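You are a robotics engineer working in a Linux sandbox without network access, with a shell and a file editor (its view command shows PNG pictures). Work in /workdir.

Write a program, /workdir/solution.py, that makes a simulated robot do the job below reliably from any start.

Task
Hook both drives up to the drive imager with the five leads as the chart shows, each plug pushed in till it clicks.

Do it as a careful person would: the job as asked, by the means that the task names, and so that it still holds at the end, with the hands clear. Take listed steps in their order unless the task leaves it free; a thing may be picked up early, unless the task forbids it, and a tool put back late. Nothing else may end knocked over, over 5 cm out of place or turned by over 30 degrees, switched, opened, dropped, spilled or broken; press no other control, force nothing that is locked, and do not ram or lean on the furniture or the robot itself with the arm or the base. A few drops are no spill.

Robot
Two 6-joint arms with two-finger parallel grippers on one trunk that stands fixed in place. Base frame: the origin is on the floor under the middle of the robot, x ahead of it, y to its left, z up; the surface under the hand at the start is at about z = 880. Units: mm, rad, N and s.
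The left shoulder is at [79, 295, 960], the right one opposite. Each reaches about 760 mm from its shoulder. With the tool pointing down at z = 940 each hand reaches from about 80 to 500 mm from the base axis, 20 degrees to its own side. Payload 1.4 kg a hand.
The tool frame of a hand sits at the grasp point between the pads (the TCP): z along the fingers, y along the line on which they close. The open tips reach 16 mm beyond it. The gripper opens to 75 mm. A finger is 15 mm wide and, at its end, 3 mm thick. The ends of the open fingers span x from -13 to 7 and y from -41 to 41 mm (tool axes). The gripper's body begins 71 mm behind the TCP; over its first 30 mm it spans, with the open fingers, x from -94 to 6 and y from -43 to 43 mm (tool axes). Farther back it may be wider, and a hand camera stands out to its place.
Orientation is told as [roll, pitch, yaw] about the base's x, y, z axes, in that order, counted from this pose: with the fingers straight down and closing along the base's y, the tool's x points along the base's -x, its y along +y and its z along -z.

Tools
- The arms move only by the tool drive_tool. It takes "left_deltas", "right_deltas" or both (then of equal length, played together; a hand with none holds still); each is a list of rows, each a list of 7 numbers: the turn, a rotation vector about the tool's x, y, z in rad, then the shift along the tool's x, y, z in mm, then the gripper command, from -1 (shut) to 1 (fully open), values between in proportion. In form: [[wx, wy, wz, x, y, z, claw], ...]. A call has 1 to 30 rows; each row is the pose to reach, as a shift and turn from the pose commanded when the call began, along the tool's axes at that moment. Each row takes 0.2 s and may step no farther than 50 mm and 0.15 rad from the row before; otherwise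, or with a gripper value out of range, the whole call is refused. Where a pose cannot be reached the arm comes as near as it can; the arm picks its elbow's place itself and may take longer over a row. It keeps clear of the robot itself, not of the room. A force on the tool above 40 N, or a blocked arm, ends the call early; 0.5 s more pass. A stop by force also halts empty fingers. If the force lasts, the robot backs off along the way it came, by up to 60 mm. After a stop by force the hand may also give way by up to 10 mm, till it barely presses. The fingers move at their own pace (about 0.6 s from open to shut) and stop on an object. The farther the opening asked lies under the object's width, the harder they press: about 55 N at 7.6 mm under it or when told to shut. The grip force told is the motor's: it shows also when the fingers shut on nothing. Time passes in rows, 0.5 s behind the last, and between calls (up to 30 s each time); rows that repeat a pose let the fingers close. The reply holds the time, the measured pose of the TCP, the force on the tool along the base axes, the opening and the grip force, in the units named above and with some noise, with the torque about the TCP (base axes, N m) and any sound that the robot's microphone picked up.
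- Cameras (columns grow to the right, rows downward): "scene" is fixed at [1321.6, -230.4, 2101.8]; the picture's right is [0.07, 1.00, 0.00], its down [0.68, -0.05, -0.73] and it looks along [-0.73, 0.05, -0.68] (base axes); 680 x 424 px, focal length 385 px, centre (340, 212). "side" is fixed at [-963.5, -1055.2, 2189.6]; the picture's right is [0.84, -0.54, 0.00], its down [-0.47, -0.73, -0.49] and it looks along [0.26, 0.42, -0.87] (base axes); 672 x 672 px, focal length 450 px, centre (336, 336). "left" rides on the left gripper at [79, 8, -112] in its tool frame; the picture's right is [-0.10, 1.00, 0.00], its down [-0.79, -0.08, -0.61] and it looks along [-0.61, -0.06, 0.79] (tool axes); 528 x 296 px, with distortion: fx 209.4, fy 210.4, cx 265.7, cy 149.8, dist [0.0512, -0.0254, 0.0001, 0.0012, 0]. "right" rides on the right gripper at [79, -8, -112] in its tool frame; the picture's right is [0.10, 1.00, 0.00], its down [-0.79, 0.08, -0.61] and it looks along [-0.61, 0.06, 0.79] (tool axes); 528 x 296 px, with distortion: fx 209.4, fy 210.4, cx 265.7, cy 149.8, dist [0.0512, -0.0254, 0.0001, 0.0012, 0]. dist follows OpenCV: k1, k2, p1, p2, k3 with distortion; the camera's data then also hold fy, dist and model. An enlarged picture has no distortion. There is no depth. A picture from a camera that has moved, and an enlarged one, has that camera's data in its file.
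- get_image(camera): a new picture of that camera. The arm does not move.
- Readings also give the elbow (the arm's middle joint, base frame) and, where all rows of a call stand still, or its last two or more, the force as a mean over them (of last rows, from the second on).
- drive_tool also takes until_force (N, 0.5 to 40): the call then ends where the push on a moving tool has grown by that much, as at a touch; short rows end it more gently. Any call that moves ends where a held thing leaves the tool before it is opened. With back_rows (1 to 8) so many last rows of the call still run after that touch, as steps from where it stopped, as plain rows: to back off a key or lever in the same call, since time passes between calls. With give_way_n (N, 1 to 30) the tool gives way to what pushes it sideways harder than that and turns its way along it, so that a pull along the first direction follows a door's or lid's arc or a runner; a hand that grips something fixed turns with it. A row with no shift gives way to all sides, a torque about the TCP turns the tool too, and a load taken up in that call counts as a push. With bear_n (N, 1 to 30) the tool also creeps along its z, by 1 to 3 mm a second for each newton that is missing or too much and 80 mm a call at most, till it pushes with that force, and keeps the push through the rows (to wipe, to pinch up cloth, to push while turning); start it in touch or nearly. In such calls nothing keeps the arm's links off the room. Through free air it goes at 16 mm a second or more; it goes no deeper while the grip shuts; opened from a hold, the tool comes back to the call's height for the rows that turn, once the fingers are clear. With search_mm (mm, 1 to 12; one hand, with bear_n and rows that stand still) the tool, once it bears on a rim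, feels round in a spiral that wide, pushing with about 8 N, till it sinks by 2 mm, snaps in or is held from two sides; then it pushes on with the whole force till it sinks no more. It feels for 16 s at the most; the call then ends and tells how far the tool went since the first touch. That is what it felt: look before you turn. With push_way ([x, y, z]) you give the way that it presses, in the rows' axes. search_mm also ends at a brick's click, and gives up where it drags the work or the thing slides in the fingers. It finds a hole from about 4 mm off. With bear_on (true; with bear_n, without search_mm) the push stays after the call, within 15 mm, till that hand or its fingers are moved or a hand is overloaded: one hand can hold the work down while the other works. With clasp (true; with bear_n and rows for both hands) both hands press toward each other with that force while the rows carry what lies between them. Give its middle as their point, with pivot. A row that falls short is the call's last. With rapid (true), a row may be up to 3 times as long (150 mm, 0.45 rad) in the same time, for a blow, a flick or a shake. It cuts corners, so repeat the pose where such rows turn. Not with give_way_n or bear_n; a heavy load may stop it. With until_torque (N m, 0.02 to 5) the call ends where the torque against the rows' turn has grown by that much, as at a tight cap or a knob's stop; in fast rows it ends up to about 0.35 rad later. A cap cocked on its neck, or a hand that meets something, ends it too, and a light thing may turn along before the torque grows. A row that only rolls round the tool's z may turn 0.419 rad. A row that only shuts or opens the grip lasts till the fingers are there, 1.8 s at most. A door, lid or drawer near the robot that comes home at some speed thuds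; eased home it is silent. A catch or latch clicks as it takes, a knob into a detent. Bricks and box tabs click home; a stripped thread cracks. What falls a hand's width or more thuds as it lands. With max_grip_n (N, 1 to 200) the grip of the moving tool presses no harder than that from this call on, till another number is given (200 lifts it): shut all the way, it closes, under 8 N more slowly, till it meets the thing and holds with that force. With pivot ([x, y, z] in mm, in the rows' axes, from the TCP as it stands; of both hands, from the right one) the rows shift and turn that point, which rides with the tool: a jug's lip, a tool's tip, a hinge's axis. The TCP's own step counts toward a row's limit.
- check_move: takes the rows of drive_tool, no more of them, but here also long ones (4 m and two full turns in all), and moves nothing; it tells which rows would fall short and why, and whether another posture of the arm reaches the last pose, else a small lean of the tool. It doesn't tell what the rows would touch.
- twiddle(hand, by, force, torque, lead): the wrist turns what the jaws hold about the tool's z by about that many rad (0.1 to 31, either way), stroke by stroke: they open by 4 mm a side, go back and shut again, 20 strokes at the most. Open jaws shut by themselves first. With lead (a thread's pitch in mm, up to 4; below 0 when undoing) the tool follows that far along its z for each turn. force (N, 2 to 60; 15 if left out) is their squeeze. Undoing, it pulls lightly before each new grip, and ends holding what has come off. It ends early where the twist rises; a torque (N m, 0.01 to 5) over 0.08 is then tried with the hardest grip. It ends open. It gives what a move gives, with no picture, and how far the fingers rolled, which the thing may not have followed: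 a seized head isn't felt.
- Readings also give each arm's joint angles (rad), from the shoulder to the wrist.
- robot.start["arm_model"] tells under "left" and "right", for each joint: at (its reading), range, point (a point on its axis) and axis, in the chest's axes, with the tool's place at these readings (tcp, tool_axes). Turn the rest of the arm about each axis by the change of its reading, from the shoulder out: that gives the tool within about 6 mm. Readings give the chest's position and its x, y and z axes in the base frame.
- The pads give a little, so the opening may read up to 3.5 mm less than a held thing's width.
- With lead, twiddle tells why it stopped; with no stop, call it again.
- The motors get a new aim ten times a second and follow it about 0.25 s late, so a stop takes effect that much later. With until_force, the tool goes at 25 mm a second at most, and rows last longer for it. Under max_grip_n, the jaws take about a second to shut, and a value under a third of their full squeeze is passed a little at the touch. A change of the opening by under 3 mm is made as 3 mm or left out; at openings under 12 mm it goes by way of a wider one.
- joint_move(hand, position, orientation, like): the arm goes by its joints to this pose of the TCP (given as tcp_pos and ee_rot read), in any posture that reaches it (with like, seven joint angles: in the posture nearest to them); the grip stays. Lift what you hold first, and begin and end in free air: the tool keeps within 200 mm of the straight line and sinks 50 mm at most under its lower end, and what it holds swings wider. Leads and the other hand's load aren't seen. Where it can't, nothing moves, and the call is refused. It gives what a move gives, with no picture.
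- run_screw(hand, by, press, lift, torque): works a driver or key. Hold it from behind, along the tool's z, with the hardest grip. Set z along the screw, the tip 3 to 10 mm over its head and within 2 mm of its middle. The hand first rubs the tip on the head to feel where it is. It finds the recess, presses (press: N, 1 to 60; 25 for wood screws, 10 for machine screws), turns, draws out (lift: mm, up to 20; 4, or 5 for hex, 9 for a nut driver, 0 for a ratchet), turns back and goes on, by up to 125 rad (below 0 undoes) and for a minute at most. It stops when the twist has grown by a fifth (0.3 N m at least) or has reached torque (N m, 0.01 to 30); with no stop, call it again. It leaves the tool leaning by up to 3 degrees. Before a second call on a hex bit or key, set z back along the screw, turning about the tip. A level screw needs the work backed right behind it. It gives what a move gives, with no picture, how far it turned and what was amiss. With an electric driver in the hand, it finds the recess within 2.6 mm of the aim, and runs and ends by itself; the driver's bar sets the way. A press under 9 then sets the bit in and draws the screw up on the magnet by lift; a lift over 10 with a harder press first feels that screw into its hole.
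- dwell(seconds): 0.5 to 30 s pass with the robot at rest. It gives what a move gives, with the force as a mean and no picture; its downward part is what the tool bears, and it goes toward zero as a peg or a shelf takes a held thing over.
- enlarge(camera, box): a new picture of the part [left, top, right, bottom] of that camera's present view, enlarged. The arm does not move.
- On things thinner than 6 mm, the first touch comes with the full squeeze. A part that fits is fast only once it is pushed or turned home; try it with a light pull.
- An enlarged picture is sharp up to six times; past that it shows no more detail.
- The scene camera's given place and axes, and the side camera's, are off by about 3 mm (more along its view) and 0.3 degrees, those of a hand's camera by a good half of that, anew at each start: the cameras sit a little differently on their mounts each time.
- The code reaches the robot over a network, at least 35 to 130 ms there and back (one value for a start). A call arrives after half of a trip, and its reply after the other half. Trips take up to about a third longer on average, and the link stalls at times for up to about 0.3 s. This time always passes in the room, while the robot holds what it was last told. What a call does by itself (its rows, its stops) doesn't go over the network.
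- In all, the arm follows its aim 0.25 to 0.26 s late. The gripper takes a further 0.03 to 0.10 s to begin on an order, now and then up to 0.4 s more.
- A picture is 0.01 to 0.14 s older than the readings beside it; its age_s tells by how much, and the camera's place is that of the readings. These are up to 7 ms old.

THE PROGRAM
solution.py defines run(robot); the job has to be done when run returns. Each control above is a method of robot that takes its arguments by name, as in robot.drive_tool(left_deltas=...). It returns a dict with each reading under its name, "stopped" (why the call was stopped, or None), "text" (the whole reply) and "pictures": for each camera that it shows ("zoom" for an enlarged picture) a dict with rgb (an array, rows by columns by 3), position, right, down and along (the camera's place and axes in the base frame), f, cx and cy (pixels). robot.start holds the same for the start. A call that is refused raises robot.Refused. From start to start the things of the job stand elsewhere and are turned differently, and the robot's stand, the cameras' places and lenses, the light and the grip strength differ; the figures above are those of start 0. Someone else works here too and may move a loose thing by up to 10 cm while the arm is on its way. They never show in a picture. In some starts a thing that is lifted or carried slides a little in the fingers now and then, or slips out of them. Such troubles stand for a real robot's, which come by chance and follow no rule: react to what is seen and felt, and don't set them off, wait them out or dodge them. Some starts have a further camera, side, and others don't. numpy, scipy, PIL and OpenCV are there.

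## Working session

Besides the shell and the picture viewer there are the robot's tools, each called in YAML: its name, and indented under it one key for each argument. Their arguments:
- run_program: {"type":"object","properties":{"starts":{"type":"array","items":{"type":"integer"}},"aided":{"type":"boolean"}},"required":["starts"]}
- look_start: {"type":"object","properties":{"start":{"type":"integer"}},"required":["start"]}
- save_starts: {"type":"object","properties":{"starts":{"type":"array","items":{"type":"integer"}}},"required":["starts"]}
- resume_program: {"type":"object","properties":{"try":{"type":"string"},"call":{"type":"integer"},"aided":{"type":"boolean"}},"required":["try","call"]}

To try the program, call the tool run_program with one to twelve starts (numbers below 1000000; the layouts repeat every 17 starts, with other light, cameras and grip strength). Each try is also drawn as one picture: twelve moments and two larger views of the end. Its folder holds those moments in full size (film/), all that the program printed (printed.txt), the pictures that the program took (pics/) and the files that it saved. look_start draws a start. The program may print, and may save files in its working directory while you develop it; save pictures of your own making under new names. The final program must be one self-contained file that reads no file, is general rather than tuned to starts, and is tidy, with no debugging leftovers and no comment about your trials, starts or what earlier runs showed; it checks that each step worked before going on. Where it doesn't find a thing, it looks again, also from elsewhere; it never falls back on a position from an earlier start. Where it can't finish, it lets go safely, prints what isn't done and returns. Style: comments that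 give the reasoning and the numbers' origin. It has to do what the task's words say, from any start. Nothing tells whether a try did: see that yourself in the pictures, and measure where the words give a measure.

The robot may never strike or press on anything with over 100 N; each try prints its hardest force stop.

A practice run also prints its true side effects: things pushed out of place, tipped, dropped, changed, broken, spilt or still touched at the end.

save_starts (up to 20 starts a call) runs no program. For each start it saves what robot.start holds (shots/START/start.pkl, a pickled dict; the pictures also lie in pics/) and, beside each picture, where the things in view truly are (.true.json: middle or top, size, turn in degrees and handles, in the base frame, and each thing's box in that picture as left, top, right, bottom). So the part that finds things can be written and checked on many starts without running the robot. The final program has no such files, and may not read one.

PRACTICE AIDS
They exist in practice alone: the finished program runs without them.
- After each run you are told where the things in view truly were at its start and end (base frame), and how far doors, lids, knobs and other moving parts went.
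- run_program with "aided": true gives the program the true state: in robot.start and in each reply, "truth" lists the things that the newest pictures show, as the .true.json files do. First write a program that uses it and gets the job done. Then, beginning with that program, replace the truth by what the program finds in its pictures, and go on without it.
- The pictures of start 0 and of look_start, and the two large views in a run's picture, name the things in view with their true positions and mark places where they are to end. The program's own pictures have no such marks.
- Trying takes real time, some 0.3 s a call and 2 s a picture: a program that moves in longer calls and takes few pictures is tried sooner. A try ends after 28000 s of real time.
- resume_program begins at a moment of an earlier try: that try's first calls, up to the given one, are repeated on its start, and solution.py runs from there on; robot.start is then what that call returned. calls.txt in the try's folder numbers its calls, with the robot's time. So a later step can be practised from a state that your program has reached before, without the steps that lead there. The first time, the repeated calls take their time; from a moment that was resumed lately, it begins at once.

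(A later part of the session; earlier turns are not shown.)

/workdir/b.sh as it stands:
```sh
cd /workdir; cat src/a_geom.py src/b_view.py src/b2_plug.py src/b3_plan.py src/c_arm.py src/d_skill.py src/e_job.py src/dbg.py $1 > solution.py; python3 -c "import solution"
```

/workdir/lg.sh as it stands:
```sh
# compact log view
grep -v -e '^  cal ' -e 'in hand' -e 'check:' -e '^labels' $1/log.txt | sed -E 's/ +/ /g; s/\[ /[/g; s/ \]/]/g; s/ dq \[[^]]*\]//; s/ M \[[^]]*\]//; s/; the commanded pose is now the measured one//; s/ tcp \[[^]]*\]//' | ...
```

```bash
cd /workdir && cat src/c_arm.py src/dbg.py
```

```text
# ---------------------------------------------------------------- one arm

# The finger's pad in the tool's x and z, from its outline in the hand camera's picture.
PAD = np.array([(7, 15), (-5, 15), (-15, 2), (-25, -15), (-36, -35), (-94, -62), (10, -62)], float)
LENS = {"f": 209.4, "centre": np.array([265.7, 149.8]), "size": np.array([528, 296])}
BENCH_Z = 740.0
FIRST_SPREAD = np.array([0.04, 0.02, 0.02, 0.05, 0.05, 0.05, 20, 20, 10, 1.5, 1.5, 1.5])
DRIFT = np.r_[np.full(3, 0.001), np.full(3, 0.002), np.full(3, 0.3), np.zeros(3)]   # from look to look
PLAY = np.r_[np.full(3, 0.005), np.full(3, 1.0)]   # what sag and backlash add to the camera's pose


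def hand_points(opening):
    """Points on the fingers, the gripper's body and the camera (tool frame)."""
    pad = np.vstack([np.linspace(a, b, 6) for a, b in zip(PAD, np.roll(PAD, -1, axis=0))])
    fingers = [(x, side * y, z) for x, z in pad for side in (1, -1)
               for y in (opening / 2, opening / 2 + 3 + 0.36 * (15 - z))]
    body = block(np.linspace(-94, 10, 5), np.linspace(-55, 55, 5), (-71, -130, -200))
    return np.vstack([fingers, body, block((65, 95), (-24, 24), (-127, -97))])


def keeps_clear(heights, tool, opening):
    points = apply(tool, hand_points(opening))
    return np.all(points[:, 2] > read_plan(heights, points) - 5)


class Arm:
    """Moves one hand in the bench frame and learns, from pictures of the devices, how its
    readings differ from where it truly is."""

    def __init__(self, robot, side):
        self.robot, self.side, self.sign = robot, side, 1 if side == "left" else -1
        self.reply = robot.start
        self.told, self.in_step = self.read(), True     # the last command, and whether it is known exactly
        self.opening = self.reply[side + "_width"]
        self.mount = inv(self.read()) @ camera_pose(robot.start["pictures"][side])
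        # Errors of the six joint readings (rad), the bench origin in the base frame and the
        # camera's error on its mount (mm), with their covariance.
        self.errors = np.zeros(12)
        self.spread = np.diag(FIRST_SPREAD**2)
        self.play = np.eye(4)            # what these left unexplained at the last look (tool frame)
        self.mat, self.oriented = None, False   # the mat's hue in its camera, and whether it has found the devices
        self.aim = np.array([0.0, 0.7])  # how far beside a socket to aim: the joints' friction lands a plug low

    def get(self, name):
        return np.array(self.reply[f"{self.side}_{name}"])

    def read(self):
        return pose(turn("xyz", self.get("ee_rot")) @ DOWN, self.get("tcp_pos"))

    def true_from(self, read):
        return shift(*-self.errors[6:9]) @ forward(self.sign, inverse(self.sign, read)[0] + self.errors[:6]) @ self.play

    def joints_for(self, tool):
        q, stretch = inverse(self.sign, shift(*self.errors[6:9]) @ tool @ inv(self.play))
        return q - self.errors[:6], stretch

    def read_for(self, tool):
        return forward(self.sign, self.joints_for(tool)[0])

    def tool(self):
        return self.true_from(self.read())

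    def camera_on_tool(self):
        return shift(*self.errors[9:]) @ self.mount

    def slack(self, tool):
        """How far inside the arm's reach a pose lies (rad; 250 mm of stretch count as one)."""
        q, stretch = self.joints_for(tool)
        return min((q - JOINT_LOW).min(), (JOINT_HIGH - q).min(), (MOST_STRETCH - stretch) / 250)

    def eased(self, tool):
        """The pose with its fingers leant outward as far as the wrist's range and the reach ask."""
        x, y, _ = tool[:3, 3] + self.errors[6:9] - arm_root(self.sign)
        axis = np.array([y, -x, 0]) / np.hypot(x, y)
        for _ in range(12):
            q, stretch = self.joints_for(tool)
            excess = max((q[3] - JOINT_HIGH[3]) / 2, (stretch - MOST_STRETCH) / 300)
            if excess <= 0:
                break
            tool = pose(Rotation.from_rotvec(axis * min(excess + 0.002, 0.1)).as_matrix() @ tool[:3, :3], tool[:3, 3])
        return tool

    def rows_between(self, start, goal, speed):
        """Readings along a straight line, the wrist's joints turning evenly, within a row's limits."""
        q0, q1 = self.joints_for(start)[0], self.joints_for(goal)[0]
        count = 1
        while True:
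            rows = [self.read_for(self.eased(pose(self.true_from(forward(self.sign, q0 + (q1 - q0) * share))[:3, :3],
                                                  (start + (goal - start) * share)[:3, 3])))
                    for share in np.linspace(0, 1, count + 1)[1:-1]] + [self.read_for(goal)]
            steps = np.array([untwist(inv(a) @ b) for a, b in zip([self.read_for(start)] + rows, rows)])
            pace = max(np.linalg.norm(steps[:, :3], axis=1).max() / 0.13, np.linalg.norm(steps[:, 3:], axis=1).max() / 42)
            if pace <= speed or count > 200:
                return rows
            count = int(np.ceil(count * pace / speed))

    def move(self, *goals, opening=None, hold=1, speed=1.0, smooth=False):
        """Pass through these poses and hold the last for some rows. False if the arm didn't get there."""
        goals = [self.true_from(self.told), *map(self.eased, goals)]
        if any(self.slack(goal) < -0.08 for goal in goals[1:]):
            log("OUT OF REACH", [round(self.slack(goal), 2) for goal in goals], pstr(goals[-1]))  #dbg
            return False
        path = [row for start, goal in zip(goals, goals[1:]) for row in self.rows_between(start, goal, speed)]
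        if smooth:    # a mean over 4 rows, one swing of a hanging lead, doesn't set it swinging
            joints = np.array([inverse(self.sign, T)[0] for T in [self.told] * 3 + path + path[-1:] * 3])
            path = [forward(self.sign, joints[k:k + 4].mean(0)) for k in range(len(joints) - 3)]
        self.opening = self.opening if opening is None else opening
        return self.drive(path + [self.read_for(goals[-1])] * hold)

    def drive(self, reads, **options):
        """Send a row for each of these readings. False if the robot stopped or refused."""
        for first in range(0, len(reads), 30):
            part = reads[first:first + 30]
            try:
                self.reply = self.robot.drive_tool(**self.rows(part), **options)
            except self.robot.Refused:
                log("REFUSED", sys.exc_info()[1])  #dbg
                return False
            self.told = part[-1]
            if self.reply["stopped"]:
                log("STOP", self.reply["stopped"])  #dbg
                self.told, self.in_step = self.read(), False
                return False
        return True

    def rows(self, reads):
        claw = float(self.opening / 37.5 - 1)
        return {self.side + "_deltas": [[*map(float, untwist(inv(self.told) @ T)), claw] for T in reads]}

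    def free_of_itself(self, *tools):
        """Whether the robot's own body lets the hand pass through these poses."""
        try:
            reply = self.robot.check_move(**self.rows([self.read_for(self.eased(T)) for T in tools]))
        except self.robot.Refused:
            return False
        if "would fall short" in reply["text"]: log("   check:", reply["text"][:150])  #dbg
        return "would fall short" not in reply["text"]

    def lag(self):
        return np.linalg.norm((self.told - self.read())[:3, 3])

    def catch_up(self):
        """Rows count from the last command. That isn't known after a stop, nor after a row that fell
        short, of which only a lag beyond the 6 mm that friction leaves in free air tells. A move by
        the joints to where the hand is makes it known again."""
        if self.lag() > 6 or not self.in_step:
            log("RESYNC", (self.told - self.read())[:3, 3], self.in_step)  #dbg
            self.told, self.in_step = self.read(), False
            try:
                self.reply = self.robot.joint_move(hand=self.side, position=self.get("tcp_pos").tolist(),
                                                   orientation=self.get("ee_rot").tolist(),
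                                                   like=self.get("joint angles").tolist())
                self.in_step = not self.reply["stopped"]
                if self.lag() > 2 or not self.in_step: log("RESYNC MOVED", self.lag(), self.reply["stopped"])  #dbg
            except self.robot.Refused:
                log("RESYNC REFUSED", sys.exc_info()[1])  #dbg
                pass

    def travel(self, *goals, **options):
        """Move into free air. False if the hand was stopped or ends far from its goal."""
        arrived = self.move(*goals, **options) and self.lag() < 16
        if self.lag() >= 16: log("FELL SHORT", (self.told - self.read())[:3, 3])  #dbg
        self.catch_up()
        return arrived

    def touch_down(self, tool, beyond=0.0):
        """Go down to a pose, or this far beyond it, unless the fingers touch before: in free air the
        force reads under 4 N, seldom 5. Friction leaves the hand up to 10 mm behind its command, the more the
        farther out it is. Tells how far above the pose it ends."""
        lag = (self.true_from(self.told) - self.tool())[:3, 3]
        aim = shift(*lag[:2], np.clip(lag[2], -3, 0) + 1) @ tool
        step = np.linalg.norm((self.told[:3, 3] - arm_root(self.sign))[:2]) / 120
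        moving = self.move(*(shift(z=z) @ aim for z in (16, 11, 8, 6, 4, 2, 0)), speed=0.3)
        for _ in range(5):
            short = self.tool()[2, 3] - tool[2, 3]
            log("    short", round(short, 1), (self.tool() - tool)[:2, 3], "F", self.get("wrist_force"))  #dbg
            if not moving or short < 1 - beyond or self.get("wrist_force")[2] > (6.5 if short > 2 else 4.5):
                break
            aim = shift(z=-step) @ aim
            moving = self.move(aim, speed=0.05)
        return self.tool()[2, 3] - tool[2, 3]

    def folded(self, outward, reach=190, height=180):
        """Drawn in and raised: the whole hand is then more than 370 mm above the bench."""
        bearing = self.sign * outward
        place = arm_root(self.sign) + [reach * np.cos(bearing), reach * np.sin(bearing), height]
        return self.true_from(tool_pose(place, bearing, 0.6))

    def park(self):
        """Fold the arm first and only then swing it, so that it passes over what stands by. From close
        by the trunk, which bars that way, it first has to reach out."""
        if np.linalg.norm((self.true_from(self.told) - self.folded(0.4))[:3, 3]) > 20:
            x, y, _ = self.told[:3, 3] - arm_root(self.sign)
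            outward = max(0.0, self.sign * np.arctan2(y, x))
            if not self.travel(self.folded(outward), self.folded(0.4), opening=75, hold=0):
                self.travel(self.folded(0, 360, 40), self.folded(0), self.folded(0.4), hold=0)

    def hidden_by_hand(self, view):
        """A mask of what the fingers and the gripper's body cover in this hand's picture."""
        inner = self.get("width") / 2 - 1.5
        fingers = [[(x + dx, side * y, z + 2) for x, z in PAD for dx in (2, -2)
                    for y in (inner, inner + 6.5 + 0.36 * (15 - z))] for side in (1, -1)]
        tool = view.camera @ inv(self.camera_on_tool())
        return view.covered_by(apply(tool, solid) for solid in fingers + [block((-96, 8), (-60, 60), (-75, -62))])

    def look(self, at=None, width=None):
        """A picture of the whole view, or of a patch this wide (mm) round a point."""
        box = np.r_[0, 0, LENS["size"]]
        if at is not None:
            point = apply(inv(self.tool() @ self.camera_on_tool()), at)
            half = LENS["size"] / 2 * np.clip(width * LENS["f"] / point[2] / LENS["size"][0], 1 / 6, 1)
            middle = np.clip(LENS["centre"] + LENS["f"] * point[:2] / point[2], half, LENS["size"] - half)
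            box = np.r_[middle - half, middle + half]
        picture = self.robot.enlarge(camera=self.side, box=[int(round(b)) for b in box])["pictures"]["zoom"]
        read = camera_pose(picture) @ inv(self.mount)
        view = View(picture, self.true_from(read) @ self.camera_on_tool(), self.mat)
        view.read = read
        return view

    def pin(self, views, camera, spread, hidden):
        """Fit pictures from one pose, the widest first, to the devices, from this guess of the camera's
        pose and its covariance. Gives the share of edges found in the best one, and both anew."""
        best = 0.0
        for view in views:
            guess, view.camera = view.camera, camera
            mask = np.maximum(self.hidden_by_hand(view), view.covered_by(hidden))
            fit = fit_devices(view, spread, mask, least=10 if best else 25)
            view.camera = guess
            log("  cal fit", fit and round(fit[2], 2), fit and untwist(inv(camera) @ fit[0]) * [57, 57, 57, 1, 1, 1])  #dbg
            if fit and fit[2] > 0.5:
                camera, spread, best = fit[0], np.linalg.inv(np.linalg.inv(spread) + fit[1]), max(best, fit[2])
        return best, camera, spread

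    def calibrate(self, views, hidden=()):
        """Learn the arm's errors from these pictures by a Kalman filter's step. Tells whether the
        devices were recognised. If they fit poorly, what was learnt in other postures is doubted."""
        def camera(errors):
            tool = shift(*-errors[6:9]) @ forward(self.sign, joints + errors[:6])
            return tool @ shift(*errors[9:]) @ self.mount

        joints = inverse(self.sign, views[0].read)[0]
        expected = camera(self.errors)
        J = np.array([untwist(inv(expected) @ camera(self.errors + d)) / 1e-4 for d in np.eye(12) * 1e-4]).T
        best = (0.0,)
        for doubt in (DRIFT, FIRST_SPREAD / 2):
            if best[0] < 0.7:
                prior = self.spread + np.diag(doubt**2)
                before = J @ prior @ J.T + np.diag(PLAY**2)
                fit = self.pin(views, expected, before, hidden)
                best = (*fit, before, prior) if fit[0] > best[0] + 0.1 else best
        if not best[0]:
            log("calibrate failed")  #dbg
            return False
        _, found, after, before, prior = best
        gain = prior @ J.T @ np.linalg.inv(before)
        self.errors = self.errors + gain @ untwist(inv(expected) @ found)
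        self.spread = prior - gain @ (before - after) @ gain.T
        self.play = self.camera_on_tool() @ inv(camera(self.errors)) @ found @ inv(self.camera_on_tool())
        for view in views:
            view.camera = found
        return True

    def find_devices(self):
        """Look for the devices from above, from further places if need be."""
        for x, y, yaw in ((450, 170, 0.0), (450, 40, -0.3), (360, 170, 0.0), (480, 280, 0.0), (380, 20, -0.3)):
            self.errors, self.play, self.mat = np.r_[np.zeros(8), BENCH_Z, np.zeros(3)], np.eye(4), None
            self.spread = np.diag(FIRST_SPREAD**2)
            self.move(tool_pose((x, self.sign * y, 230), self.sign * yaw, 0.0))
            view = self.look()
            x, y, yaw, score = labels_in(view)
            log("labels", self.side, x, y, yaw, score)  #dbg
            # A turn of the devices on the bench is the same as an error of the arm's first joint.
            root = arm_root(self.sign) * [1, 1, 0]
            self.errors[0], self.mat = self.sign * yaw, view.mat
            self.errors[6:9] = root + turn("z", -yaw) @ ([x, y, BENCH_Z] - root)
            if score > 0.25 and self.calibrate([self.look((20, 0, 40), 560)]):
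                # A single view tells turns from shifts only poorly: stay open to the next ones.
                self.spread += np.diag(FIRST_SPREAD**2) / 16
                self.oriented = True
                return True
        return False

    def look_over(self, plan, x, y):
        """Add a patch of 560 x 300 mm round this point to the plan. It is seen in the upper half of
        the picture, which the fingers don't hide; 260 mm is as high as they can point straight down."""
        for back in np.arange(x - 70, -210, -10):
            tool = self.eased(tool_pose((back, max(y, UPSTAND_Y + 110), 260), 0, 0))
            camera = tool @ self.camera_on_tool()
            ray = camera[:3, :3] @ (0, -LENS["centre"][1] / LENS["f"], 1)
            if camera[0, 3] - ray[0] * camera[2, 3] / ray[2] < x - 130:
                break
        self.travel(tool, opening=75)
        self.calibrate([self.look()], plan.seated)
        for opening in (75, 14):     # what the fingers hide at one opening shows at the other
            if opening != self.opening:
                self.move(opening=opening, hold=2)
            view = self.look((x, y, 0), 560)
            plan.add(view, self.hidden_by_hand(view))

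import json, pickle, builtins, sys, traceback
np.set_printoptions(suppress=True, linewidth=200, precision=2)
def log(*a):
    with open('log.txt','a') as f: builtins.print(*a,file=f)
class Rec:
    def __init__(s,robot): pickle.dump(robot.start,open('start.pkl','wb')); s.robot=robot; s.start=robot.start; s.Refused=robot.Refused; s.n=0
    def __getattr__(s,name):
        def f(**kw):
            r=getattr(s.robot,name)(**kw); s.n+=1; s.last=r
            with open('rec.jsonl','a') as fh:
                fh.write(json.dumps({'n':s.n,'call':name,'kw':kw,'r':{k:v for k,v in r.items() if k not in('pictures','text')},'text':r['text'][:300]},default=lambda o:o.tolist())+'\n')
            return r
        return f
def state(A,tag=''):
    T=A.tool(); e=Rotation.from_matrix(T[:3,:3]@DOWN).as_euler('ZYX',degrees=True)
    q=inverse(A.sign,A.read())[0]; qt=inverse(A.sign,A.told)[0]
    extra={k:v for k,v in A.reply.items() if not k.startswith(('left','right','chest','pictures','text','clock','stopped','truth','arm_model','stops so far'))}
    log(A.robot.n,tag,A.side,T[:3,3].round(1),e.round(1),'cmd-read',(A.told-A.read())[:3,3].round(1),'dq',np.round((qt-q)*1000).astype(int),'F',A.get('wrist_force'),'M',A.get('ft_torque'),'w',A.get('width'),A.get('finger_force'),A.reply['stopped'] or '',extra or '')
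def outside(robot,X,r,cams=('scene',)):
    for cam in cams:
        p=robot.start['pictures'][cam] if cam in robot.start['pictures'] else robot.get_image(camera=cam)['pictures'][cam]
        d=np.array(X,float)-p['position']; u,v=p['cx']+p['f']*(d@p['right'])/(d@p['along']), p['cy']+p['f']*(d@p['down'])/(d@p['along'])
        h=r*p['f']/np.linalg.norm(d); H,W=p['rgb'].shape[:2]
        robot.enlarge(camera=cam,box=[int(max(0,u-h)),int(max(0,v-h*H/W)),int(min(W,u+h)),int(min(H,v+h*H/W))])
def pstr(T):
    return f"{T[:3,3].round(1)} ypr {Rotation.from_matrix(T[:3,:3]).as_euler('ZYX',degrees=True).round(1)}"
def overlay(view,plugs,name=None,k=2,devices=False):
    im=cv2.resize(view.rgb[:,:,::-1].astype(np.uint8),None,fx=k,fy=k,interpolation=cv2.INTER_CUBIC)
    for colour,T,*rest in plugs:
        _,uv,_,c=plug_outline(view,T,KIND[colour])
        for p,cc in zip(uv,c): cv2.circle(im,tuple(np.clip((p*k-0.5)*8,-9e4,9e4).round().astype(int).tolist()),7,(255,255,255) if cc else (255,0,255),-1,cv2.LINE_AA,3)
        if rest: cv2.putText(im,'%.2f'%rest[0],tuple(np.clip(view.project(T[:3,3])*k,-9e3,9e3).astype(int).tolist()),0,0.4,(255,255,0),1)
    if devices:
        for p in device_edges_in(view,view.camera,np.zeros(view.size[::-1],np.float32))[1]: cv2.circle(im,tuple(((p*k-0.5)*8).round().astype(int).tolist()),6,(0,255,0),-1,cv2.LINE_AA,3)
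    if name: cv2.imwrite(name,im)
    return im
def keep(view,name):
    with open(name+'.pkl','wb') as f: pickle.dump({'rgb':view.rgb.astype(np.uint8),'f':view.f,'cx':view.centre[0],'cy':view.centre[1],'camera':view.camera,'mat':view.mat,'hidden':getattr(view,'hidden',np.zeros(1)).astype(bool)},f)
def draw_plan(P,plugs=(),cords=(),name=None,marks=()):
    im=np.zeros(P.grain.shape+(3,),np.float32); im[P.grain<3]=40; im+=P.maps['mat'][...,None]*50
    for c,bgr in (('blue',(255,90,0)),('green',(0,220,0)),('red',(0,0,255)),('yellow',(0,220,220))):
        m=P.maps[c][...,None]; im=im*(1-m)+m*np.array(bgr)
    im=im[::-1,::-1].astype(np.uint8).copy()
    def px(p): return tuple(int(round(8*a)) for a in ((GRID[0,-1,1]-p[1])/CELL,(GRID[-1,0,0]-p[0])/CELL))
    for c,T,*sh in plugs:
        w=WIDTH[KIND[c]]/2; pts=[px(p) for p in apply(T,[(-14,-w,0),(14,-w,0),(24,0,0),(14,w,0),(-14,w,0)])]
        cv2.polylines(im,[np.array(pts)],True,(255,255,255) if abs(T[2,2])>0.8 else (255,0,255),1,cv2.LINE_AA,3)
        if sh: cv2.putText(im,'%d'%(100*sh[0]),tuple(a//8+4 for a in pts[2]),0,0.33,(255,255,255))
    for c in cords:
        for p in c: cv2.circle(im,px(p),8,(255,255,255),-1,cv2.LINE_AA,3)
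    for p in marks: cv2.circle(im,px(p),40,(255,0,255),1,cv2.LINE_AA,3)
    if name: cv2.imwrite(name,im)
    return im
def show(job):
    n=job.arms[0].robot.n
    draw_plan(job.plan,[(l.colour,T) for l in job.loose for T in l.plugs],[c for l in job.loose for c in l.cords],'plan%03d.png'%n)
    log(n,'seen',' | '.join(l.colour+' '+' '.join('(%d,%d,%d%s)'%(T[0,3],T[1,3],np.degrees(heading(T)),'' if lies_flat(T) else ' SIDE') for T in l.plugs)+' %s'%[len(c)*6-6 for c in l.cords] for l in job.loose))
_pending=[]; _look=Arm.look; _drive=Arm.drive
def _flush():
    with open('views.jsonl','a') as f:
        for n,v in _pending: f.write(json.dumps({'n':n,'camera':v.camera.tolist(),'mat':v.mat.tolist()})+'\n')
    _pending.clear()
def _mylook(self,*a,**k):
    v=_look(self,*a,**k); _pending.append((getattr(self.robot,'n',0),v)); return v
def _mydrive(self,*a,**k):
    _flush(); return _drive(self,*a,**k)
Arm.look=_mylook; Arm.drive=_mydrive
```

```bash
cd /workdir && cat src/d_skill.py
```

```text
# ---------------------------------------------------------------- carrying a lead by its cord

PLUG_LENGTH = BOOT_LENGTH + 2 * HALF_BODY + TIP_LENGTH
FINGER_TIP = 16.0
LANDING_X = -38.0          # where the hanging plugs touch down, clear of the devices' fronts
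LAID_HALF = 39.0           # and how far to each side of the lead's middle
BOOT_X = -2 * HALF_BODY - BOOT_LENGTH       # where the cord leaves a plug that is home


def lean_of(tool):
    return np.arccos(np.clip(-tool[2, 2], -1, 1))


def hanging_height(length):
    """The tool's height when a plug on this much cord just touches the bench; the bend takes up 12 mm."""
    return FINGER_TIP + length + PLUG_LENGTH - 12


class CordGrip:
    """A way to pinch a cord that runs this way at a point, this far along it from a plug."""

    def __init__(self, arm, point, way, yaw, along):
        self.arm, self.point, self.way, self.along = arm, point, way, along
        self.longer = max(along, CORD_LENGTH - along)
        self.tool = tool_pose((*point, FINGER_TIP), yaw, 0)
        for _ in range(2):      # a leaning finger touches with its rear corner
            rot = arm.eased(pose(turn("z", yaw) @ DOWN, self.tool[:3, 3]))[:3, :3]
            self.tool = pose(rot, (*point, 0) - rot @ (1 + 6 * np.clip(-5 * rot[2, 0], -1, 1), 0, FINGER_TIP))
        self.cost = None

    def lay_path(self, y):
        """Over the site, down till the plugs touch, then back and down as fast as cord is paid out."""
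        hanging = hanging_height(self.longer)
        end = -222 + 0.6 * max(0, self.longer - 180)      # a short end sticks out and lands beside the hand
        spots = [(LANDING_X, hanging + 65), (LANDING_X, hanging), (LANDING_X - 22, hanging - 12),
                 (LANDING_X - 65, hanging - 47), (end + 38, 70), (end, 21)]
        y += 8 * self.arm.sign                            # it hangs that far toward the fingers' front
        return [self.arm.eased(tool_pose((x, y, z), -self.arm.sign * np.pi / 2, 0)) for x, z in spots]

    def draw_path(self):
        """Along the cord and toward the bench's front edge, 10 mm above the mat. The stiff cord tries
        to straighten, and would spring a plug that got near that edge over it."""
        way = np.array([np.cos(self.way) - 1.1, np.sin(self.way)])
        end = np.maximum(self.point + 45 * way / np.linalg.norm(way), (min(-215, self.point[0]), UPSTAND_Y + 90))
        return [self.arm.eased(shift(*(end - self.point), 10) @ self.tool)]

    def swing_path(self, home, bend):
        """For a lead that is in the socket at home: up till its loose plug hangs, round till the cord
        has bent that far from straight out (rad, to the left), then down and back as cord is paid
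        out. Places are in lengths of the cord between socket and hand, which is never drawn taut."""
        length, hanging = CORD_LENGTH - self.along, hanging_height(self.along)
        turned, side = -bend - wrap(self.way), np.sign(bend)
        x, y = (self.point - (BOOT_X, home)) / length * (1, side)
        path = []
        for x, y, z, share in ((x, y, 50, 0), (x, y, hanging + 25, 0), (-0.6, 0.2, hanging + 25, 0.5),
                               (-0.44, 0.54, hanging + 25, 1), (-0.44, 0.54, hanging, 1), (-0.51, 0.45, hanging - 12, 1),
                               (-0.62, 0.3, hanging / 2 + 15, 1), (-0.73, 0.15, 21, 1)):
            most = np.sqrt(max(0.87**2 - ((z - SOCKET_Z) / length) ** 2, 0.1))
            x, y = length * min(1, most / np.hypot(x, y)) * np.array([x, y * side])
            path.append(self.arm.eased(tool_pose((BOOT_X + x, home + y, z), heading(self.tool) + np.pi + share * turned, 0)))
        return path


def cord_grips(arm, lead, plan, avoid, along=CORD_LENGTH / 2):
    """The ways in which this arm can take a lead about this far along its cord, the best first."""
    heights, clearance, inland = plan.heights(), plan.clearance(lead), distance_to(~plan.mat)
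    looming = cv2.dilate(heights, disc(8))      # seen from near, the cord may lie that far from the plan's
    grips = []
    for cord in lead.cords:
        ways = np.unwrap(np.arctan2(*np.diff(cord, axis=0).T[::-1]))
        for k in range(3 if lead.unseen > 20 else 7, min(len(cord) - 2, 27), 2):
            point, way = cord[k], ways[k - 1:k + 1].mean()
            room = read_plan(clearance, [point])[0]
            if room < 9 or read_plan(inland, [point])[0] < 3:
                continue
            for reverse, skew in itertools.product((0, np.pi), (0, 0.4, -0.4)):
                grip = CordGrip(arm, point, way, way + reverse + skew, lead.unseen + k * STRIDE)
                lean, uneven = lean_of(grip.tool), abs(grip.tool[2, 1])
                if arm.slack(grip.tool) < -0.02 or lean > 0.7 or uneven > 0.22 or not keeps_clear(heights, grip.tool, 22):
                    continue
                # Laid with the same turn of its U, the lead keeps the same side up.
                same_side = wrap(-np.sign(ways[-1] - ways[0] + 1e-9) * np.pi / 2 + reverse)
                # Fingers that lean or stand uneven get only a shallow hold on a cord.
                grip.cost = (0.08 * (grip.along - along) ** 2 + 40 * lean + 500 * max(0, lean - 0.3) + 300 * uneven
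                             + 25 * abs(skew) + 6 * max(0, 16 - room) + 60 * (abs(same_side + arm.sign * np.pi / 2) > 1)
                             + 100 * (not keeps_clear(looming, grip.tool, 22))
                             + 80 * sum(np.linalg.norm(point - spot) < 30 for spot in avoid))
                grips.append(grip)
    # Grips at much the same place and turn stand or fall together, so one of each will do.
    distinct = {}
    for grip in sorted(grips, key=lambda grip: grip.cost):
        distinct.setdefault((*np.round(grip.point / 30), np.round(heading(grip.tool) / 1.2)), grip)
    return list(distinct.values())[:10]


def cord_offset(view, hidden, lead, point):
    """How far from where the plan has it the cord lies round this point; None if it isn't found.
    What is hidden counts neither way, and along a straight cord the least shift is taken."""
    line = np.vstack([np.linspace(cord[:-1], cord[1:], 2, endpoint=False).reshape(-1, 2) for cord in lead.cords])
    distance = np.linalg.norm(line - point, axis=1)
    line, weight = line[distance < 50], np.exp(-(distance[distance < 50] / 25) ** 2)
    shifts = np.stack(np.meshgrid(*[np.arange(-30, 30.1)] * 2), -1).reshape(-1, 2)
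    uv = view.project(np.insert(line[:, None] + shifts, 2, CORD_RADIUS, axis=2))
    mm = view.f / apply(inv(view.camera), (*point, 0))[2]
    found = sample(cv2.GaussianBlur(view.maps[lead.colour], (0, 0), 1.2 * mm), uv)
    score = weight @ np.where(view.inside(uv) & (sample(hidden, uv) < 0.5), found, 0.3) / weight.sum()
    best = (score - 0.004 * np.linalg.norm(shifts, axis=1)).argmax()
    log("   cord offset", shifts[best], round(score[best], 2))  #dbg
    return shifts[best] if score[best] > 0.42 else None


def holds_cord(arm):
    """A cord reads about 2 mm in the shut fingers, nothing 0, and two cords over 5."""
    return 0.8 < arm.get("width") < 4.0


def pinch(lead, grip, plan):
    """Take a lead by its cord. The bench's height is unsure by 4 mm, so the fingers feel for it."""
    arm = grip.arm
    if not arm.travel(shift(z=130) @ grip.tool, opening=22):
        return False
    arm.calibrate([arm.look()], plan.seated)
    if not arm.travel(shift(z=30) @ grip.tool):
        return False
    view = arm.look((*grip.point, CORD_RADIUS), 170)
    offset = cord_offset(view, np.maximum(arm.hidden_by_hand(view), view.covered_by(DEVICES)), lead, grip.point)
    if offset is None or not keeps_clear(plan.heights(), shift(*offset, 4) @ grip.tool, 18):
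        return False
    arm.touch_down(shift(*offset, 0) @ grip.tool, beyond=5)
    state(arm, "   down")  #dbg
    arm.move(opening=0, hold=4)
    state(arm, "   shut")  #dbg
    lifted = holds_cord(arm) and arm.move(shift(z=12) @ arm.tool(), speed=0.3, hold=0)
    arm.catch_up()
    return lifted


def release_cord(arm):
    arm.move(opening=30, hold=2)
    here = arm.tool()
    arm.travel(shift(z=max(0, 130 - here[2, 3])) @ here)


def over_the_edge(arm, colour):
    """Whether the cord that the hand has laid down runs toward the bench's front edge: a strip of
    14 mm there, 20 mm behind the fingers, then shows some 60 square mm of it."""
    view = arm.look()
    uv = view.project(block(np.arange(-256, -242), arm.tool()[1, 3] + np.arange(-130, 130), (CORD_RADIUS,)))
    area = np.sum(view.inside(uv) & (sample(view.maps[colour] * (1 - arm.hidden_by_hand(view)), uv) > 0.5))
    log("   over the edge", area)  #dbg
    return area > 30


def carry(lead, grip, y, plan):
    """Lift a lead by its cord till the plugs hang, and lay it down with them facing the devices. A plug
    that topples the wrong way goes over the front edge and would draw the lead after it, so it is
    lifted again before the fingers open."""
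    arm, path = grip.arm, grip.lay_path(y)
    # Rising toward the plugs lifts them from where they lie instead of dragging them.
    over = grip.point + 0.7 * (lead.middle - grip.point) * (lead.middle[0] < LANDING_X + 30)
    top = tool_pose((over[0], max(over[1], UPSTAND_Y + 125), path[0][2, 3]), -arm.sign * np.pi / 2, 0)
    carried = pinch(lead, grip, plan)
    for lift in [[shift(z=25) @ arm.tool(), top]] + [[shift(z=60) @ path[-1]]] * 2:
        carried = carried and arm.move(*lift, *path[:2], speed=0.6, smooth=True) and holds_cord(arm)
        arm.catch_up()
        carried = carried and arm.move(*path[2:], speed=0.5)
        state(arm, "   laid")  #dbg
        if not (carried and holds_cord(arm) and over_the_edge(arm, lead.colour)):
            break
    release_cord(arm)
    return carried


def draw(lead, grip, path, plan):
    """Move a lead's loose end by its cord."""
    if pinch(lead, grip, plan):
        grip.arm.move(*path, speed=0.35)
    release_cord(grip.arm)


# ---------------------------------------------------------------- taking a plug and pushing it home

NOSE = HALF_BODY + TIP_LENGTH
TILTS = (0.5, 0.62, 0.38, 0.74, 0.26)
PUSHES = (18, 26, 32, 38, 44)        # N, up to where the robot stops by itself
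# A plug that hasn't clicked stops 2 to 3 mm short of its seat, and a picture tells that to about 1 mm.
HOME, HOME_IF_CLICKED = 1.4, 2.2
# A socket takes a plug from 1.3 mm off, and a picture may be as far out: so where the plug stays on
# the rim though it seems to be right, the spots round that are tried.
MOUTH_SPOTS = ((0, 0), (1.2, 0), (-1.2, 0), (0, 1.2), (0, -1.2))
# The joints give like springs (N mm / rad): measured from the lag behind the command under load.
STIFFNESS = np.array([80, 80, 80, 10, 10, 10]) * 1000.0


def plug_grip(plug, tilt, reverse=False):
    """The tool's pose on a plug's rear half, which leaves 6 mm between fingers and device when it
    is home. The fingers end 4.5 mm under its middle: on a flat plug, that is 1 mm above the mat."""
    pitch = np.clip(-np.arcsin(plug[2, 0]), -0.25, 0.6)
    return (pose(turn("ZY", [heading(plug), pitch]), plug[:3, 3])
            @ tool_pose((-7, 0, -4.5 + 15 * np.cos(tilt) + 7 * np.sin(tilt)), reverse * np.pi, tilt))


def seat_of(y):
    """The pose of a plug that is home in the socket at y."""
    return shift(-HALF_BODY, y, SOCKET_Z)


def plug_solid(plug, kind, margin):
    half = np.array([-1, 1])
    return apply(plug, block((-HALF_BODY - BOOT_LENGTH - margin, NOSE + margin),
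                             half * (WIDTH[kind] / 2 + margin), half * (THICKNESS / 2 + margin)))


def lies_flat(plug):
    """Shutting fingers roll a plug level from 30 degrees."""
    return abs(plug[2, 1]) < 0.5


def across(plug, kind):
    """How wide the plug is for level fingers."""
    return WIDTH[kind] if abs(plug[2, 1]) < 0.7 else THICKNESS


def can_take(arm, tool, width, heights):
    return arm.slack(tool) > 0 and keeps_clear(heights, tool, width + 10)


def in_hand(arm, view, colour, held):
    """The plug's pose in the tool's frame, found anew from this guess; None if it isn't there."""
    tool = view.camera @ inv(arm.camera_on_tool())
    best = (None, 0.0)
    for turned, reach in ((0, 2), (0, 5), (0.3, 5), (-0.3, 5)):
        guess = tool @ held @ pose(turn("y", turned))
        spread = np.diag((np.array([0.02, 0.04, 0.02, 0.7, 0.4, 0.7]) * reach) ** 2)
        best = max(best, fit_plug(view, colour, guess, spread, reach), key=lambda fit: fit[1])
        if best[1] > 0.75:
            break
    if best[1] > 0.55:      # the first fit is held back by the guess
        best = fit_plug(view, colour, best[0], np.diag(np.array([0.04, 0.08, 0.04, 2, 1, 2]) ** 2), 1.5)
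    log("    in hand", pstr(inv(tool) @ best[0]), round(best[1], 2))  #dbg
    return inv(tool) @ best[0] if best[1] > 0.55 else None


def shut_on(arm, width):
    """Tells whether the fingers hold something this wide; if not, they open again. The pads give
    by about 1 mm, and a cord pinched along with a plug would add 3."""
    arm.move(opening=0, hold=3)
    state(arm, "   shut")  #dbg
    if -2.6 < arm.get("width") - width < 0.6:
        return True
    arm.move(opening=width + 10, hold=2)
    return False


def take_plug(arm, colour, plug, plan, *grip):
    """Pick a plug off the bench with this grip. Gives its pose in the tool's frame, or None."""
    width = across(plug, KIND[colour])
    tool = plug_grip(plug, *grip)
    if not arm.travel(shift(z=100) @ tool, shift(z=28) @ tool, opening=width + 22):
        return None
    # It may have been moved since the last look.
    arm.calibrate([arm.look()], plan.seated)
    found, share = plug_at(arm.look(plug[:3, 3], 100), colour, plug[:3, 3], heading(plug) + np.linspace(-0.3, 0.3, 5))
    log("   hover", found is not None and pstr(found), share)  #dbg
    if share > 0.55 and across(found, KIND[colour]) == width and abs(wrap(heading(found) - heading(plug))) < 0.4:
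        tool = plug_grip(found, *grip)
        if keeps_clear(plan.heights(), tool, width + 8):
            arm.opening = width + 10
            short = arm.touch_down(tool, beyond=1)
            state(arm, "   down")  #dbg
            held = inv(arm.tool()) @ found
            if short < 5.5 and shut_on(arm, width):
                # The pads centre it and turn it square to themselves.
                square = np.sign(held[1, :3]) * (np.abs(held[1, :3]) == np.abs(held[1, :3]).max())
                held[:3, :3] = held[:3, :3] @ Rotation.align_vectors([held[1, :3]], [square])[0].as_matrix()
                held[1, 3] = 0
                return held
    arm.travel(shift(z=100) @ tool)
    return None


def pressing(arm, plug, held, force):
    """The command (as a reading) that keeps the held plug in this pose while it presses on with a
    force: the joints are sent as far beyond their places as their springs give under it."""
    q = arm.joints_for(plug @ inv(held))[0]
    read = forward(arm.sign, q) @ held
    torques = jacobian(arm.sign, q, apply(read, (NOSE, 0, 0)))[3:].T @ read[:3, 0] * force
    return forward(arm.sign, q + torques / STIFFNESS)


class Insertion:
    """Brings a held plug to the socket at y and pushes it home."""

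    def __init__(self, arm, colour, held, y, seated):
        self.arm, self.colour, self.held, self.y, self.seated = arm, colour, held, y, seated
        self.aim = arm.aim
        self.miss = None
        self.stuck = False           # whether the socket holds the plug, though it hasn't clicked

    def goal(self, depth):
        return shift(depth - TIP_LENGTH, *self.aim) @ seat_of(self.y)

    def tool_at(self, depth):
        return self.goal(depth) @ inv(self.held)

    def depth(self):
        return apply(self.arm.tool() @ self.held, (NOSE, 0, 0))[0]

    def press(self, *forces):
        return [pressing(self.arm, self.goal(2), self.held, force) for force in forces]

    def sight(self):
        """See plug and socket from where the hand is; False if either isn't recognised. The plug's
        distance from the camera is unsure by 2 mm, so the miss is where the ray to its tip meets the device."""
        arm, mouth = self.arm, np.array([0, self.y, SOCKET_Z])
        close = arm.look(mouth - (10, 0, 0), 170)
        held = in_hand(arm, close, self.colour, self.held)
        if held is None:
            return False
        in_camera = inv(arm.camera_on_tool()) @ held
        # The fingers and the plugs hide much of a drive, so the imager has to be in view as well.
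        wide = arm.look(mouth * (1, 0.75, 1), 360)
        if not arm.calibrate([wide, close], self.seated + [plug_solid(close.camera @ in_camera, KIND[self.colour], 2)]):
            return False
        self.held = arm.camera_on_tool() @ in_camera
        tip = apply(close.camera @ in_camera, (NOSE, 0, 0))
        ray = tip - close.camera[:3, 3]
        self.miss = (tip - ray * (tip[0] - 0.7) / ray[0] - mouth)[1:]
        log("    tip", pstr(shift(*-mouth) @ close.camera @ in_camera @ shift(NOSE)), "miss", self.miss, "aim", self.aim, "tcp", arm.get("tcp_pos"))  #dbg
        return True

    def well_held(self):
        """Whether the plug, which may slide or turn in the fingers, can still go home without
        the fingers' meeting the device, or the hand camera's meeting the cords."""
        tool = self.tool_at(TIP_LENGTH)
        points = apply(tool, hand_points(WIDTH[KIND[self.colour]]))
        return lean_of(tool) < 1.0 and points[points[:, 2] < IMAGER_TOP, 0].max(initial=-99) < -0.5

    def push(self, force):
        """Tells whether the plug clicked. The push is kept under a second, after which the robot takes
        itself for blocked, and a rapid row allows for 12 N."""
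        ramp = list(np.linspace(8, force, 1 + int(np.ceil((force - 8) / 12))))
        self.arm.drive(self.press(*ramp, *ramp[::-1], 4), rapid=True)
        log("   push", force, self.arm.reply.get("heard"), round(self.depth(), 1), self.arm.get("wrist_force"))  #dbg
        return "snap" in str(self.arm.reply.get("heard"))

    def push_home(self):
        """Ever firmer pushes; tells whether the plug clicked."""
        for force in PUSHES:
            if self.push(force):
                self.push(PUSHES[0])        # it may click 2 mm before its seat
                return True
            # A plug that has got no deeper is on the rim, where a firmer push would turn it.
            if self.depth() < 1.2 and not (self.sight() and self.depth() > 1.2):
                break
        return False

    def back_off(self):
        """Draw the plug back gently; False if the socket holds it."""
        if self.arm.move(self.tool_at(-22), speed=0.6) and self.depth() < -6:
            return self.arm.move(self.tool_at(-13), speed=0.6)
        self.stuck = self.depth() > -6
        log("   stuck", self.depth())  #dbg
        return False

    def run(self):
        """Tells whether the plug is home."""
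        arm, here = self.arm, self.arm.tool()
        # The cord is drawn along well before the plugs that are in, and over their cords.
        over = shift(z=36) @ self.tool_at(-16)
        rise = shift(np.clip(-45 - here[0, 3], -20, 0), 0, 22) @ here
        arm.travel(rise, speed=0.6, hold=0)
        if not arm.move(shift(z=over[2, 3] - rise[2, 3]) @ rise, shift(-20) @ over, over, self.tool_at(-13), speed=0.6):
            return False
        spots = list(MOUTH_SPOTS)
        for _ in range(8):
            if not (self.sight() and self.well_held()):
                return False
            # One unbroken run: started anew, the joints stick and jump. It ends leaning on with 4 N.
            rows = arm.rows_between(arm.true_from(arm.told), self.tool_at(-12), 0.5)
            arm.drive(rows + [arm.read_for(self.tool_at(d)) for d in (-9, -6, -3, 0, 2)] + self.press(1, 2.5, 4, 4))
            if self.sight():
                miss = self.miss
                if self.depth() > -2.5 and min(np.abs(miss).max(), np.abs(miss - spots[0]).max()) < 1.4:
                    if self.push_home():
                        arm.aim = (arm.aim + self.aim) / 2
                        return True
                    spots = [spot for spot in spots if np.abs(miss - spot).max() > 0.7] or list(MOUTH_SPOTS)
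                self.aim = np.clip(self.aim - 0.7 * np.clip(miss - spots[0], -4, 4), -6, 6)
            # The joints' friction accounts for 10 mm at most: beyond that, the cord is caught.
            if not self.back_off() or np.abs(self.miss).max() > 10:
                return False
        return False


def let_go(arm, width):
    """Stop pressing, open a little, since other plugs are near, and rise."""
    here = arm.tool()
    arm.move(here, hold=0)
    arm.move(opening=width + 10, hold=3)
    arm.travel(here @ shift(z=-22), shift(-10, 0, 55) @ here @ shift(z=-22), speed=0.6)


def set_down(arm, width, tool):
    """Carry the held plug to where the tool has this pose, put it on the mat and rise."""
    if arm.get("width") > 1:
        here = arm.tool()
        clear = shift(np.clip(-60 - here[0, 3], -25, 0), 0, 0 if here[2, 3] > 40 else 20) @ here
        if arm.travel(clear, shift(z=85 - clear[2, 3]) @ clear, shift(z=70) @ tool, shift(z=25) @ tool, speed=0.6):
            arm.touch_down(shift(z=3) @ tool)
    let_go(arm, width)


def in_socket(view, colour, y):
    """How far the plug in the socket at y stands out of its seat; inf if no plug is there."""
    spread = np.diag(np.square([0.02, 0.03, 0.03, 3, 0.4, 0.3]))
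    plug, share = max((fit_plug(view, colour, shift(-out) @ seat_of(y), spread, 2.5) for out in (0, 3.5)),
                      key=lambda fit: fit[1])
    log("   in socket", colour, y, pstr(inv(seat_of(y)) @ plug), round(share, 2))  #dbg
    return -HALF_BODY - plug[0, 3] if share > 0.45 else np.inf


def view_of_sockets(arm, y, seated, back):
    """A sharp picture from above of the sockets round y, pinned to the devices; None if that fails."""
    arm.travel(tool_pose((-back, y, 190), 0, 0), opening=75)
    views = [arm.look((0, 0.75 * y, SOCKET_Z), 480), arm.look((-10, y, SOCKET_Z), 180)]
    return views[1] if arm.calibrate(views, seated) else None


def push_again(arm, colour, y, out, seated):
    """Take a plug that stands out of its seat by this much, push and let go. Tells whether it clicked."""
    plug, width, clicked = shift(-out) @ seat_of(y), WIDTH[KIND[colour]], False
    tool = plug_grip(plug, TILTS[0])
    if arm.travel(shift(z=70) @ tool, shift(z=28) @ tool, opening=width + 12):
        if arm.touch_down(tool) < 5.5 and shut_on(arm, width):
            held = inv(arm.tool()) @ plug
            held[1, 3] = 0
            insertion = Insertion(arm, colour, held, y, seated)
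            clicked = insertion.sight() and insertion.push_home()
    let_go(arm, width)
    return clicked
```

```bash
cd /workdir && sh b.sh && wc -l solution.py && cat st.py && cat lg2.sh && cat lg3.sh
```

```text
1922 solution.py
import sys,glob,re,numpy as np
outs=[]
for run in sorted(glob.glob(f'runs/{sys.argv[1]}_*')):
    L=open(run+'/log.txt').read().split('\n'); s=''; cur=None
    for l in L:
        if l.startswith('PLUG'):
            m=re.match(r'PLUG (\w+).* to (-?[\d.]+) (\w+)',l); s+=f' | {m[1][0]}{int(float(m[2]))}{m[3][0].upper()}'; n=0
        elif l.startswith('    tip'):
            n+=1
            if n%2==0: s+='.'
        elif l.startswith('   push') and 'snap' in l: s+=l.split()[1]
        elif 'PUSH FAILED' in l: s+='X'+('s' if 'True' in l else '')
        elif l.startswith('CARRY'): s+=' | C'+l.split()[1][0]
        elif 'CARRY FAILED' in l: s+='X'
        elif l.startswith(('DRAW','PLACE','SWING','AGAIN')): s+=' | '+l.split()[0]
        elif 'left the tool' in l: s+='(slip)'
        elif 'passed its limit' in l: s+='(F)'
        elif 'in socket' in l:
            m=re.search(r'\[\s*(-?[\d.]+).*\] ([\d.]+)$',l); outs.append((float(m[1]),float(m[2])))
        elif l.startswith(('RESULT','ERROR')): s+=' '+l
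    print(run[5:],s.replace(' | ',' '))
o=np.array(outs); print('out',np.sort(o[:,0])[:14],'max',o[:,0].max(),'share',np.sort(o[:,1])[:8])
# coarse log view
sh lg.sh $1 ${2:-170} | grep -E 'seen|AGAIN|ERROR|DRAW|SWING| site |PLUG|PLACE|CARRY|=====|PUSH|STOP|stuck|REFUSED|OUT OF|RESULT|calibrate failed|in socket' | sed -E 's/ ypr / /; s/ \[300, 300\]//g'
# events only; 'seen' lines only for the named colour
sh lg2.sh $1 400 | grep -v 'in socket.*\[-\?0\.[0-9]* ' | awk -v c="${2:-none}" '/ seen /{n=split($0,a,"|"); s=$1; for(i=1;i<=n;i++) if(index(a[i],c)) {sub(/^[0-9]+ seen/,"",a[i]); s=s a[i]}; if(c!="none") print s; next} /PUSH OK/{next} {print}' | sed -E 's/ lean [0-9.]+//; s/stopped in row [0-9]+ //; s/\(the readings.*//; s/\.[0-9]+//g' | cut -c1-${3:-130}
```

run_program:
  starts: [60,54]

```text
start 60: the program ran to its end; ended at 675 s after 504 calls; force stops 0; side effects: none; picture: runs/039_start60/film.png
truly, at the start (base frame, mm): red data lead middle [260.0, -65.0, 743.0]; red data plug middle [355.0, -46.0, 745.0], turned -96.0 degrees; red data plug middle [350.0, -101.0, 745.0], turned -95.0 degrees; yellow power lead middle [386.0, 374.0, 743.0]; yellow power plug middle [470.0, 421.0, 745.0], turned -78.0 degrees; yellow power plug middle [482.0, 367.0, 745.0], turned -78.0 degrees; green serial lead middle [341.0, 2.0, 743.0]; green serial plug middle [430.0, 31.0, 745.0], turned -84.0 degrees; green serial plug middle [436.0, -24.0, 745.0], turned -84.0 degrees; yellow power lead middle [409.0, -343.0, 743.0]; yellow power plug middle [501.0, -313.0, 745.0], turned -89.0 degrees; yellow power plug middle [502.0, -369.0, 745.0], turned -89.0 degrees; blue data lead middle [322.0, 135.0, 743.0]; blue data plug middle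 [418.0, 139.0, 745.0], turned -104.0 degrees; blue data plug middle [405.0, 85.0, 745.0], turned -104.0 degrees
truly, at the end (base frame, mm): red data lead middle [381.0, 142.0, 765.0]; red data plug middle [466.0, 58.0, 776.0], turned 89.0 degrees; red data plug middle [466.0, 224.0, 776.0], turned 91.0 degrees; yellow power lead middle [380.0, 184.0, 763.0]; yellow power plug middle [466.0, 264.0, 776.0], turned -90.0 degrees; yellow power plug middle [466.0, 105.0, 776.0], turned -90.0 degrees; green serial lead middle [383.0, 107.0, 760.0]; green serial plug middle [466.0, 192.0, 776.0], turned -90.0 degrees; green serial plug middle [466.0, 18.0, 776.0], turned -90.0 degrees; yellow power lead middle [379.0, -100.0, 758.0]; yellow power plug middle [465.0, -30.0, 776.0], turned -91.0 degrees; yellow power plug middle [466.0, -170.0, 776.0], turned -90.0 degrees; blue data lead middle [378.0, -146.0, 759.0]; blue data plug middle [466.0, -77.0, 775.0], turned -90.0 degrees; blue data plug middle [466.0, -214.0, 776.0], turned -90.0 degrees; plug-in power module middle [320.0, 573.0, 763.0], turned -90.0 degrees
All ten plugs are home.

start 54: the program ran to its end; ended at 824 s after 636 calls; force stops 0; side effects: none; picture: runs/039_start54/film.png
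truly, at the start (base frame, mm): red data lead middle [364.0, -42.0, 743.0]; red data plug middle [460.0, -49.0, 745.0], turned -111.0 degrees; red data plug middle [439.0, -102.0, 745.0], turned -111.0 degrees; yellow power lead middle [639.0, 427.0, 743.0]; yellow power plug middle [735.0, 420.0, 745.0], turned -110.0 degrees; yellow power plug middle [716.0, 368.0, 745.0], turned -110.0 degrees; green serial lead middle [358.0, 73.0, 744.0]; green serial plug middle [455.0, 75.0, 746.0], turned -106.0 degrees; green serial plug middle [438.0, 21.0, 745.0], turned -105.0 degrees; yellow power lead middle [676.0, -359.0, 742.0]; yellow power plug middle [736.0, -283.0, 745.0], turned -55.0 degrees; yellow power plug middle [768.0, -329.0, 745.0], turned -55.0 degrees; blue data lead middle [388.0, 104.0, 743.0]; blue data plug middle [447.0, 178.0, 745.0], turned -60.0 degrees; blue data plug middle [484.0, 132.0, 745.0], turned -57.0 degrees; laser printer cord middle [634.0, -566.0, 937.0]
truly, at the end (base frame, mm): red data lead middle [432.0, 191.0, 761.0]; red data plug middle [516.0, 275.0, 776.0], turned -90.0 degrees; red data plug middle [516.0, 108.0, 776.0], turned -91.0 degrees; yellow power lead middle [430.0, 235.0, 762.0]; yellow power plug middle [516.0, 314.0, 776.0], turned -90.0 degrees; yellow power plug middle [516.0, 155.0, 776.0], turned -90.0 degrees; green serial lead middle [434.0, 155.0, 758.0]; green serial plug middle [516.0, 242.0, 776.0], turned -90.0 degrees; green serial plug middle [515.0, 68.0, 776.0], turned -91.0 degrees; yellow power lead middle [429.0, -50.0, 759.0]; yellow power plug middle [516.0, 20.0, 776.0], turned -90.0 degrees; yellow power plug middle [516.0, -120.0, 776.0], turned -90.0 degrees; blue data lead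 middle [428.0, -94.0, 760.0]; blue data plug middle [516.0, -27.0, 776.0], turned -89.0 degrees; blue data plug middle [516.0, -164.0, 776.0], turned -91.0 degrees
All ten plugs are home.
```

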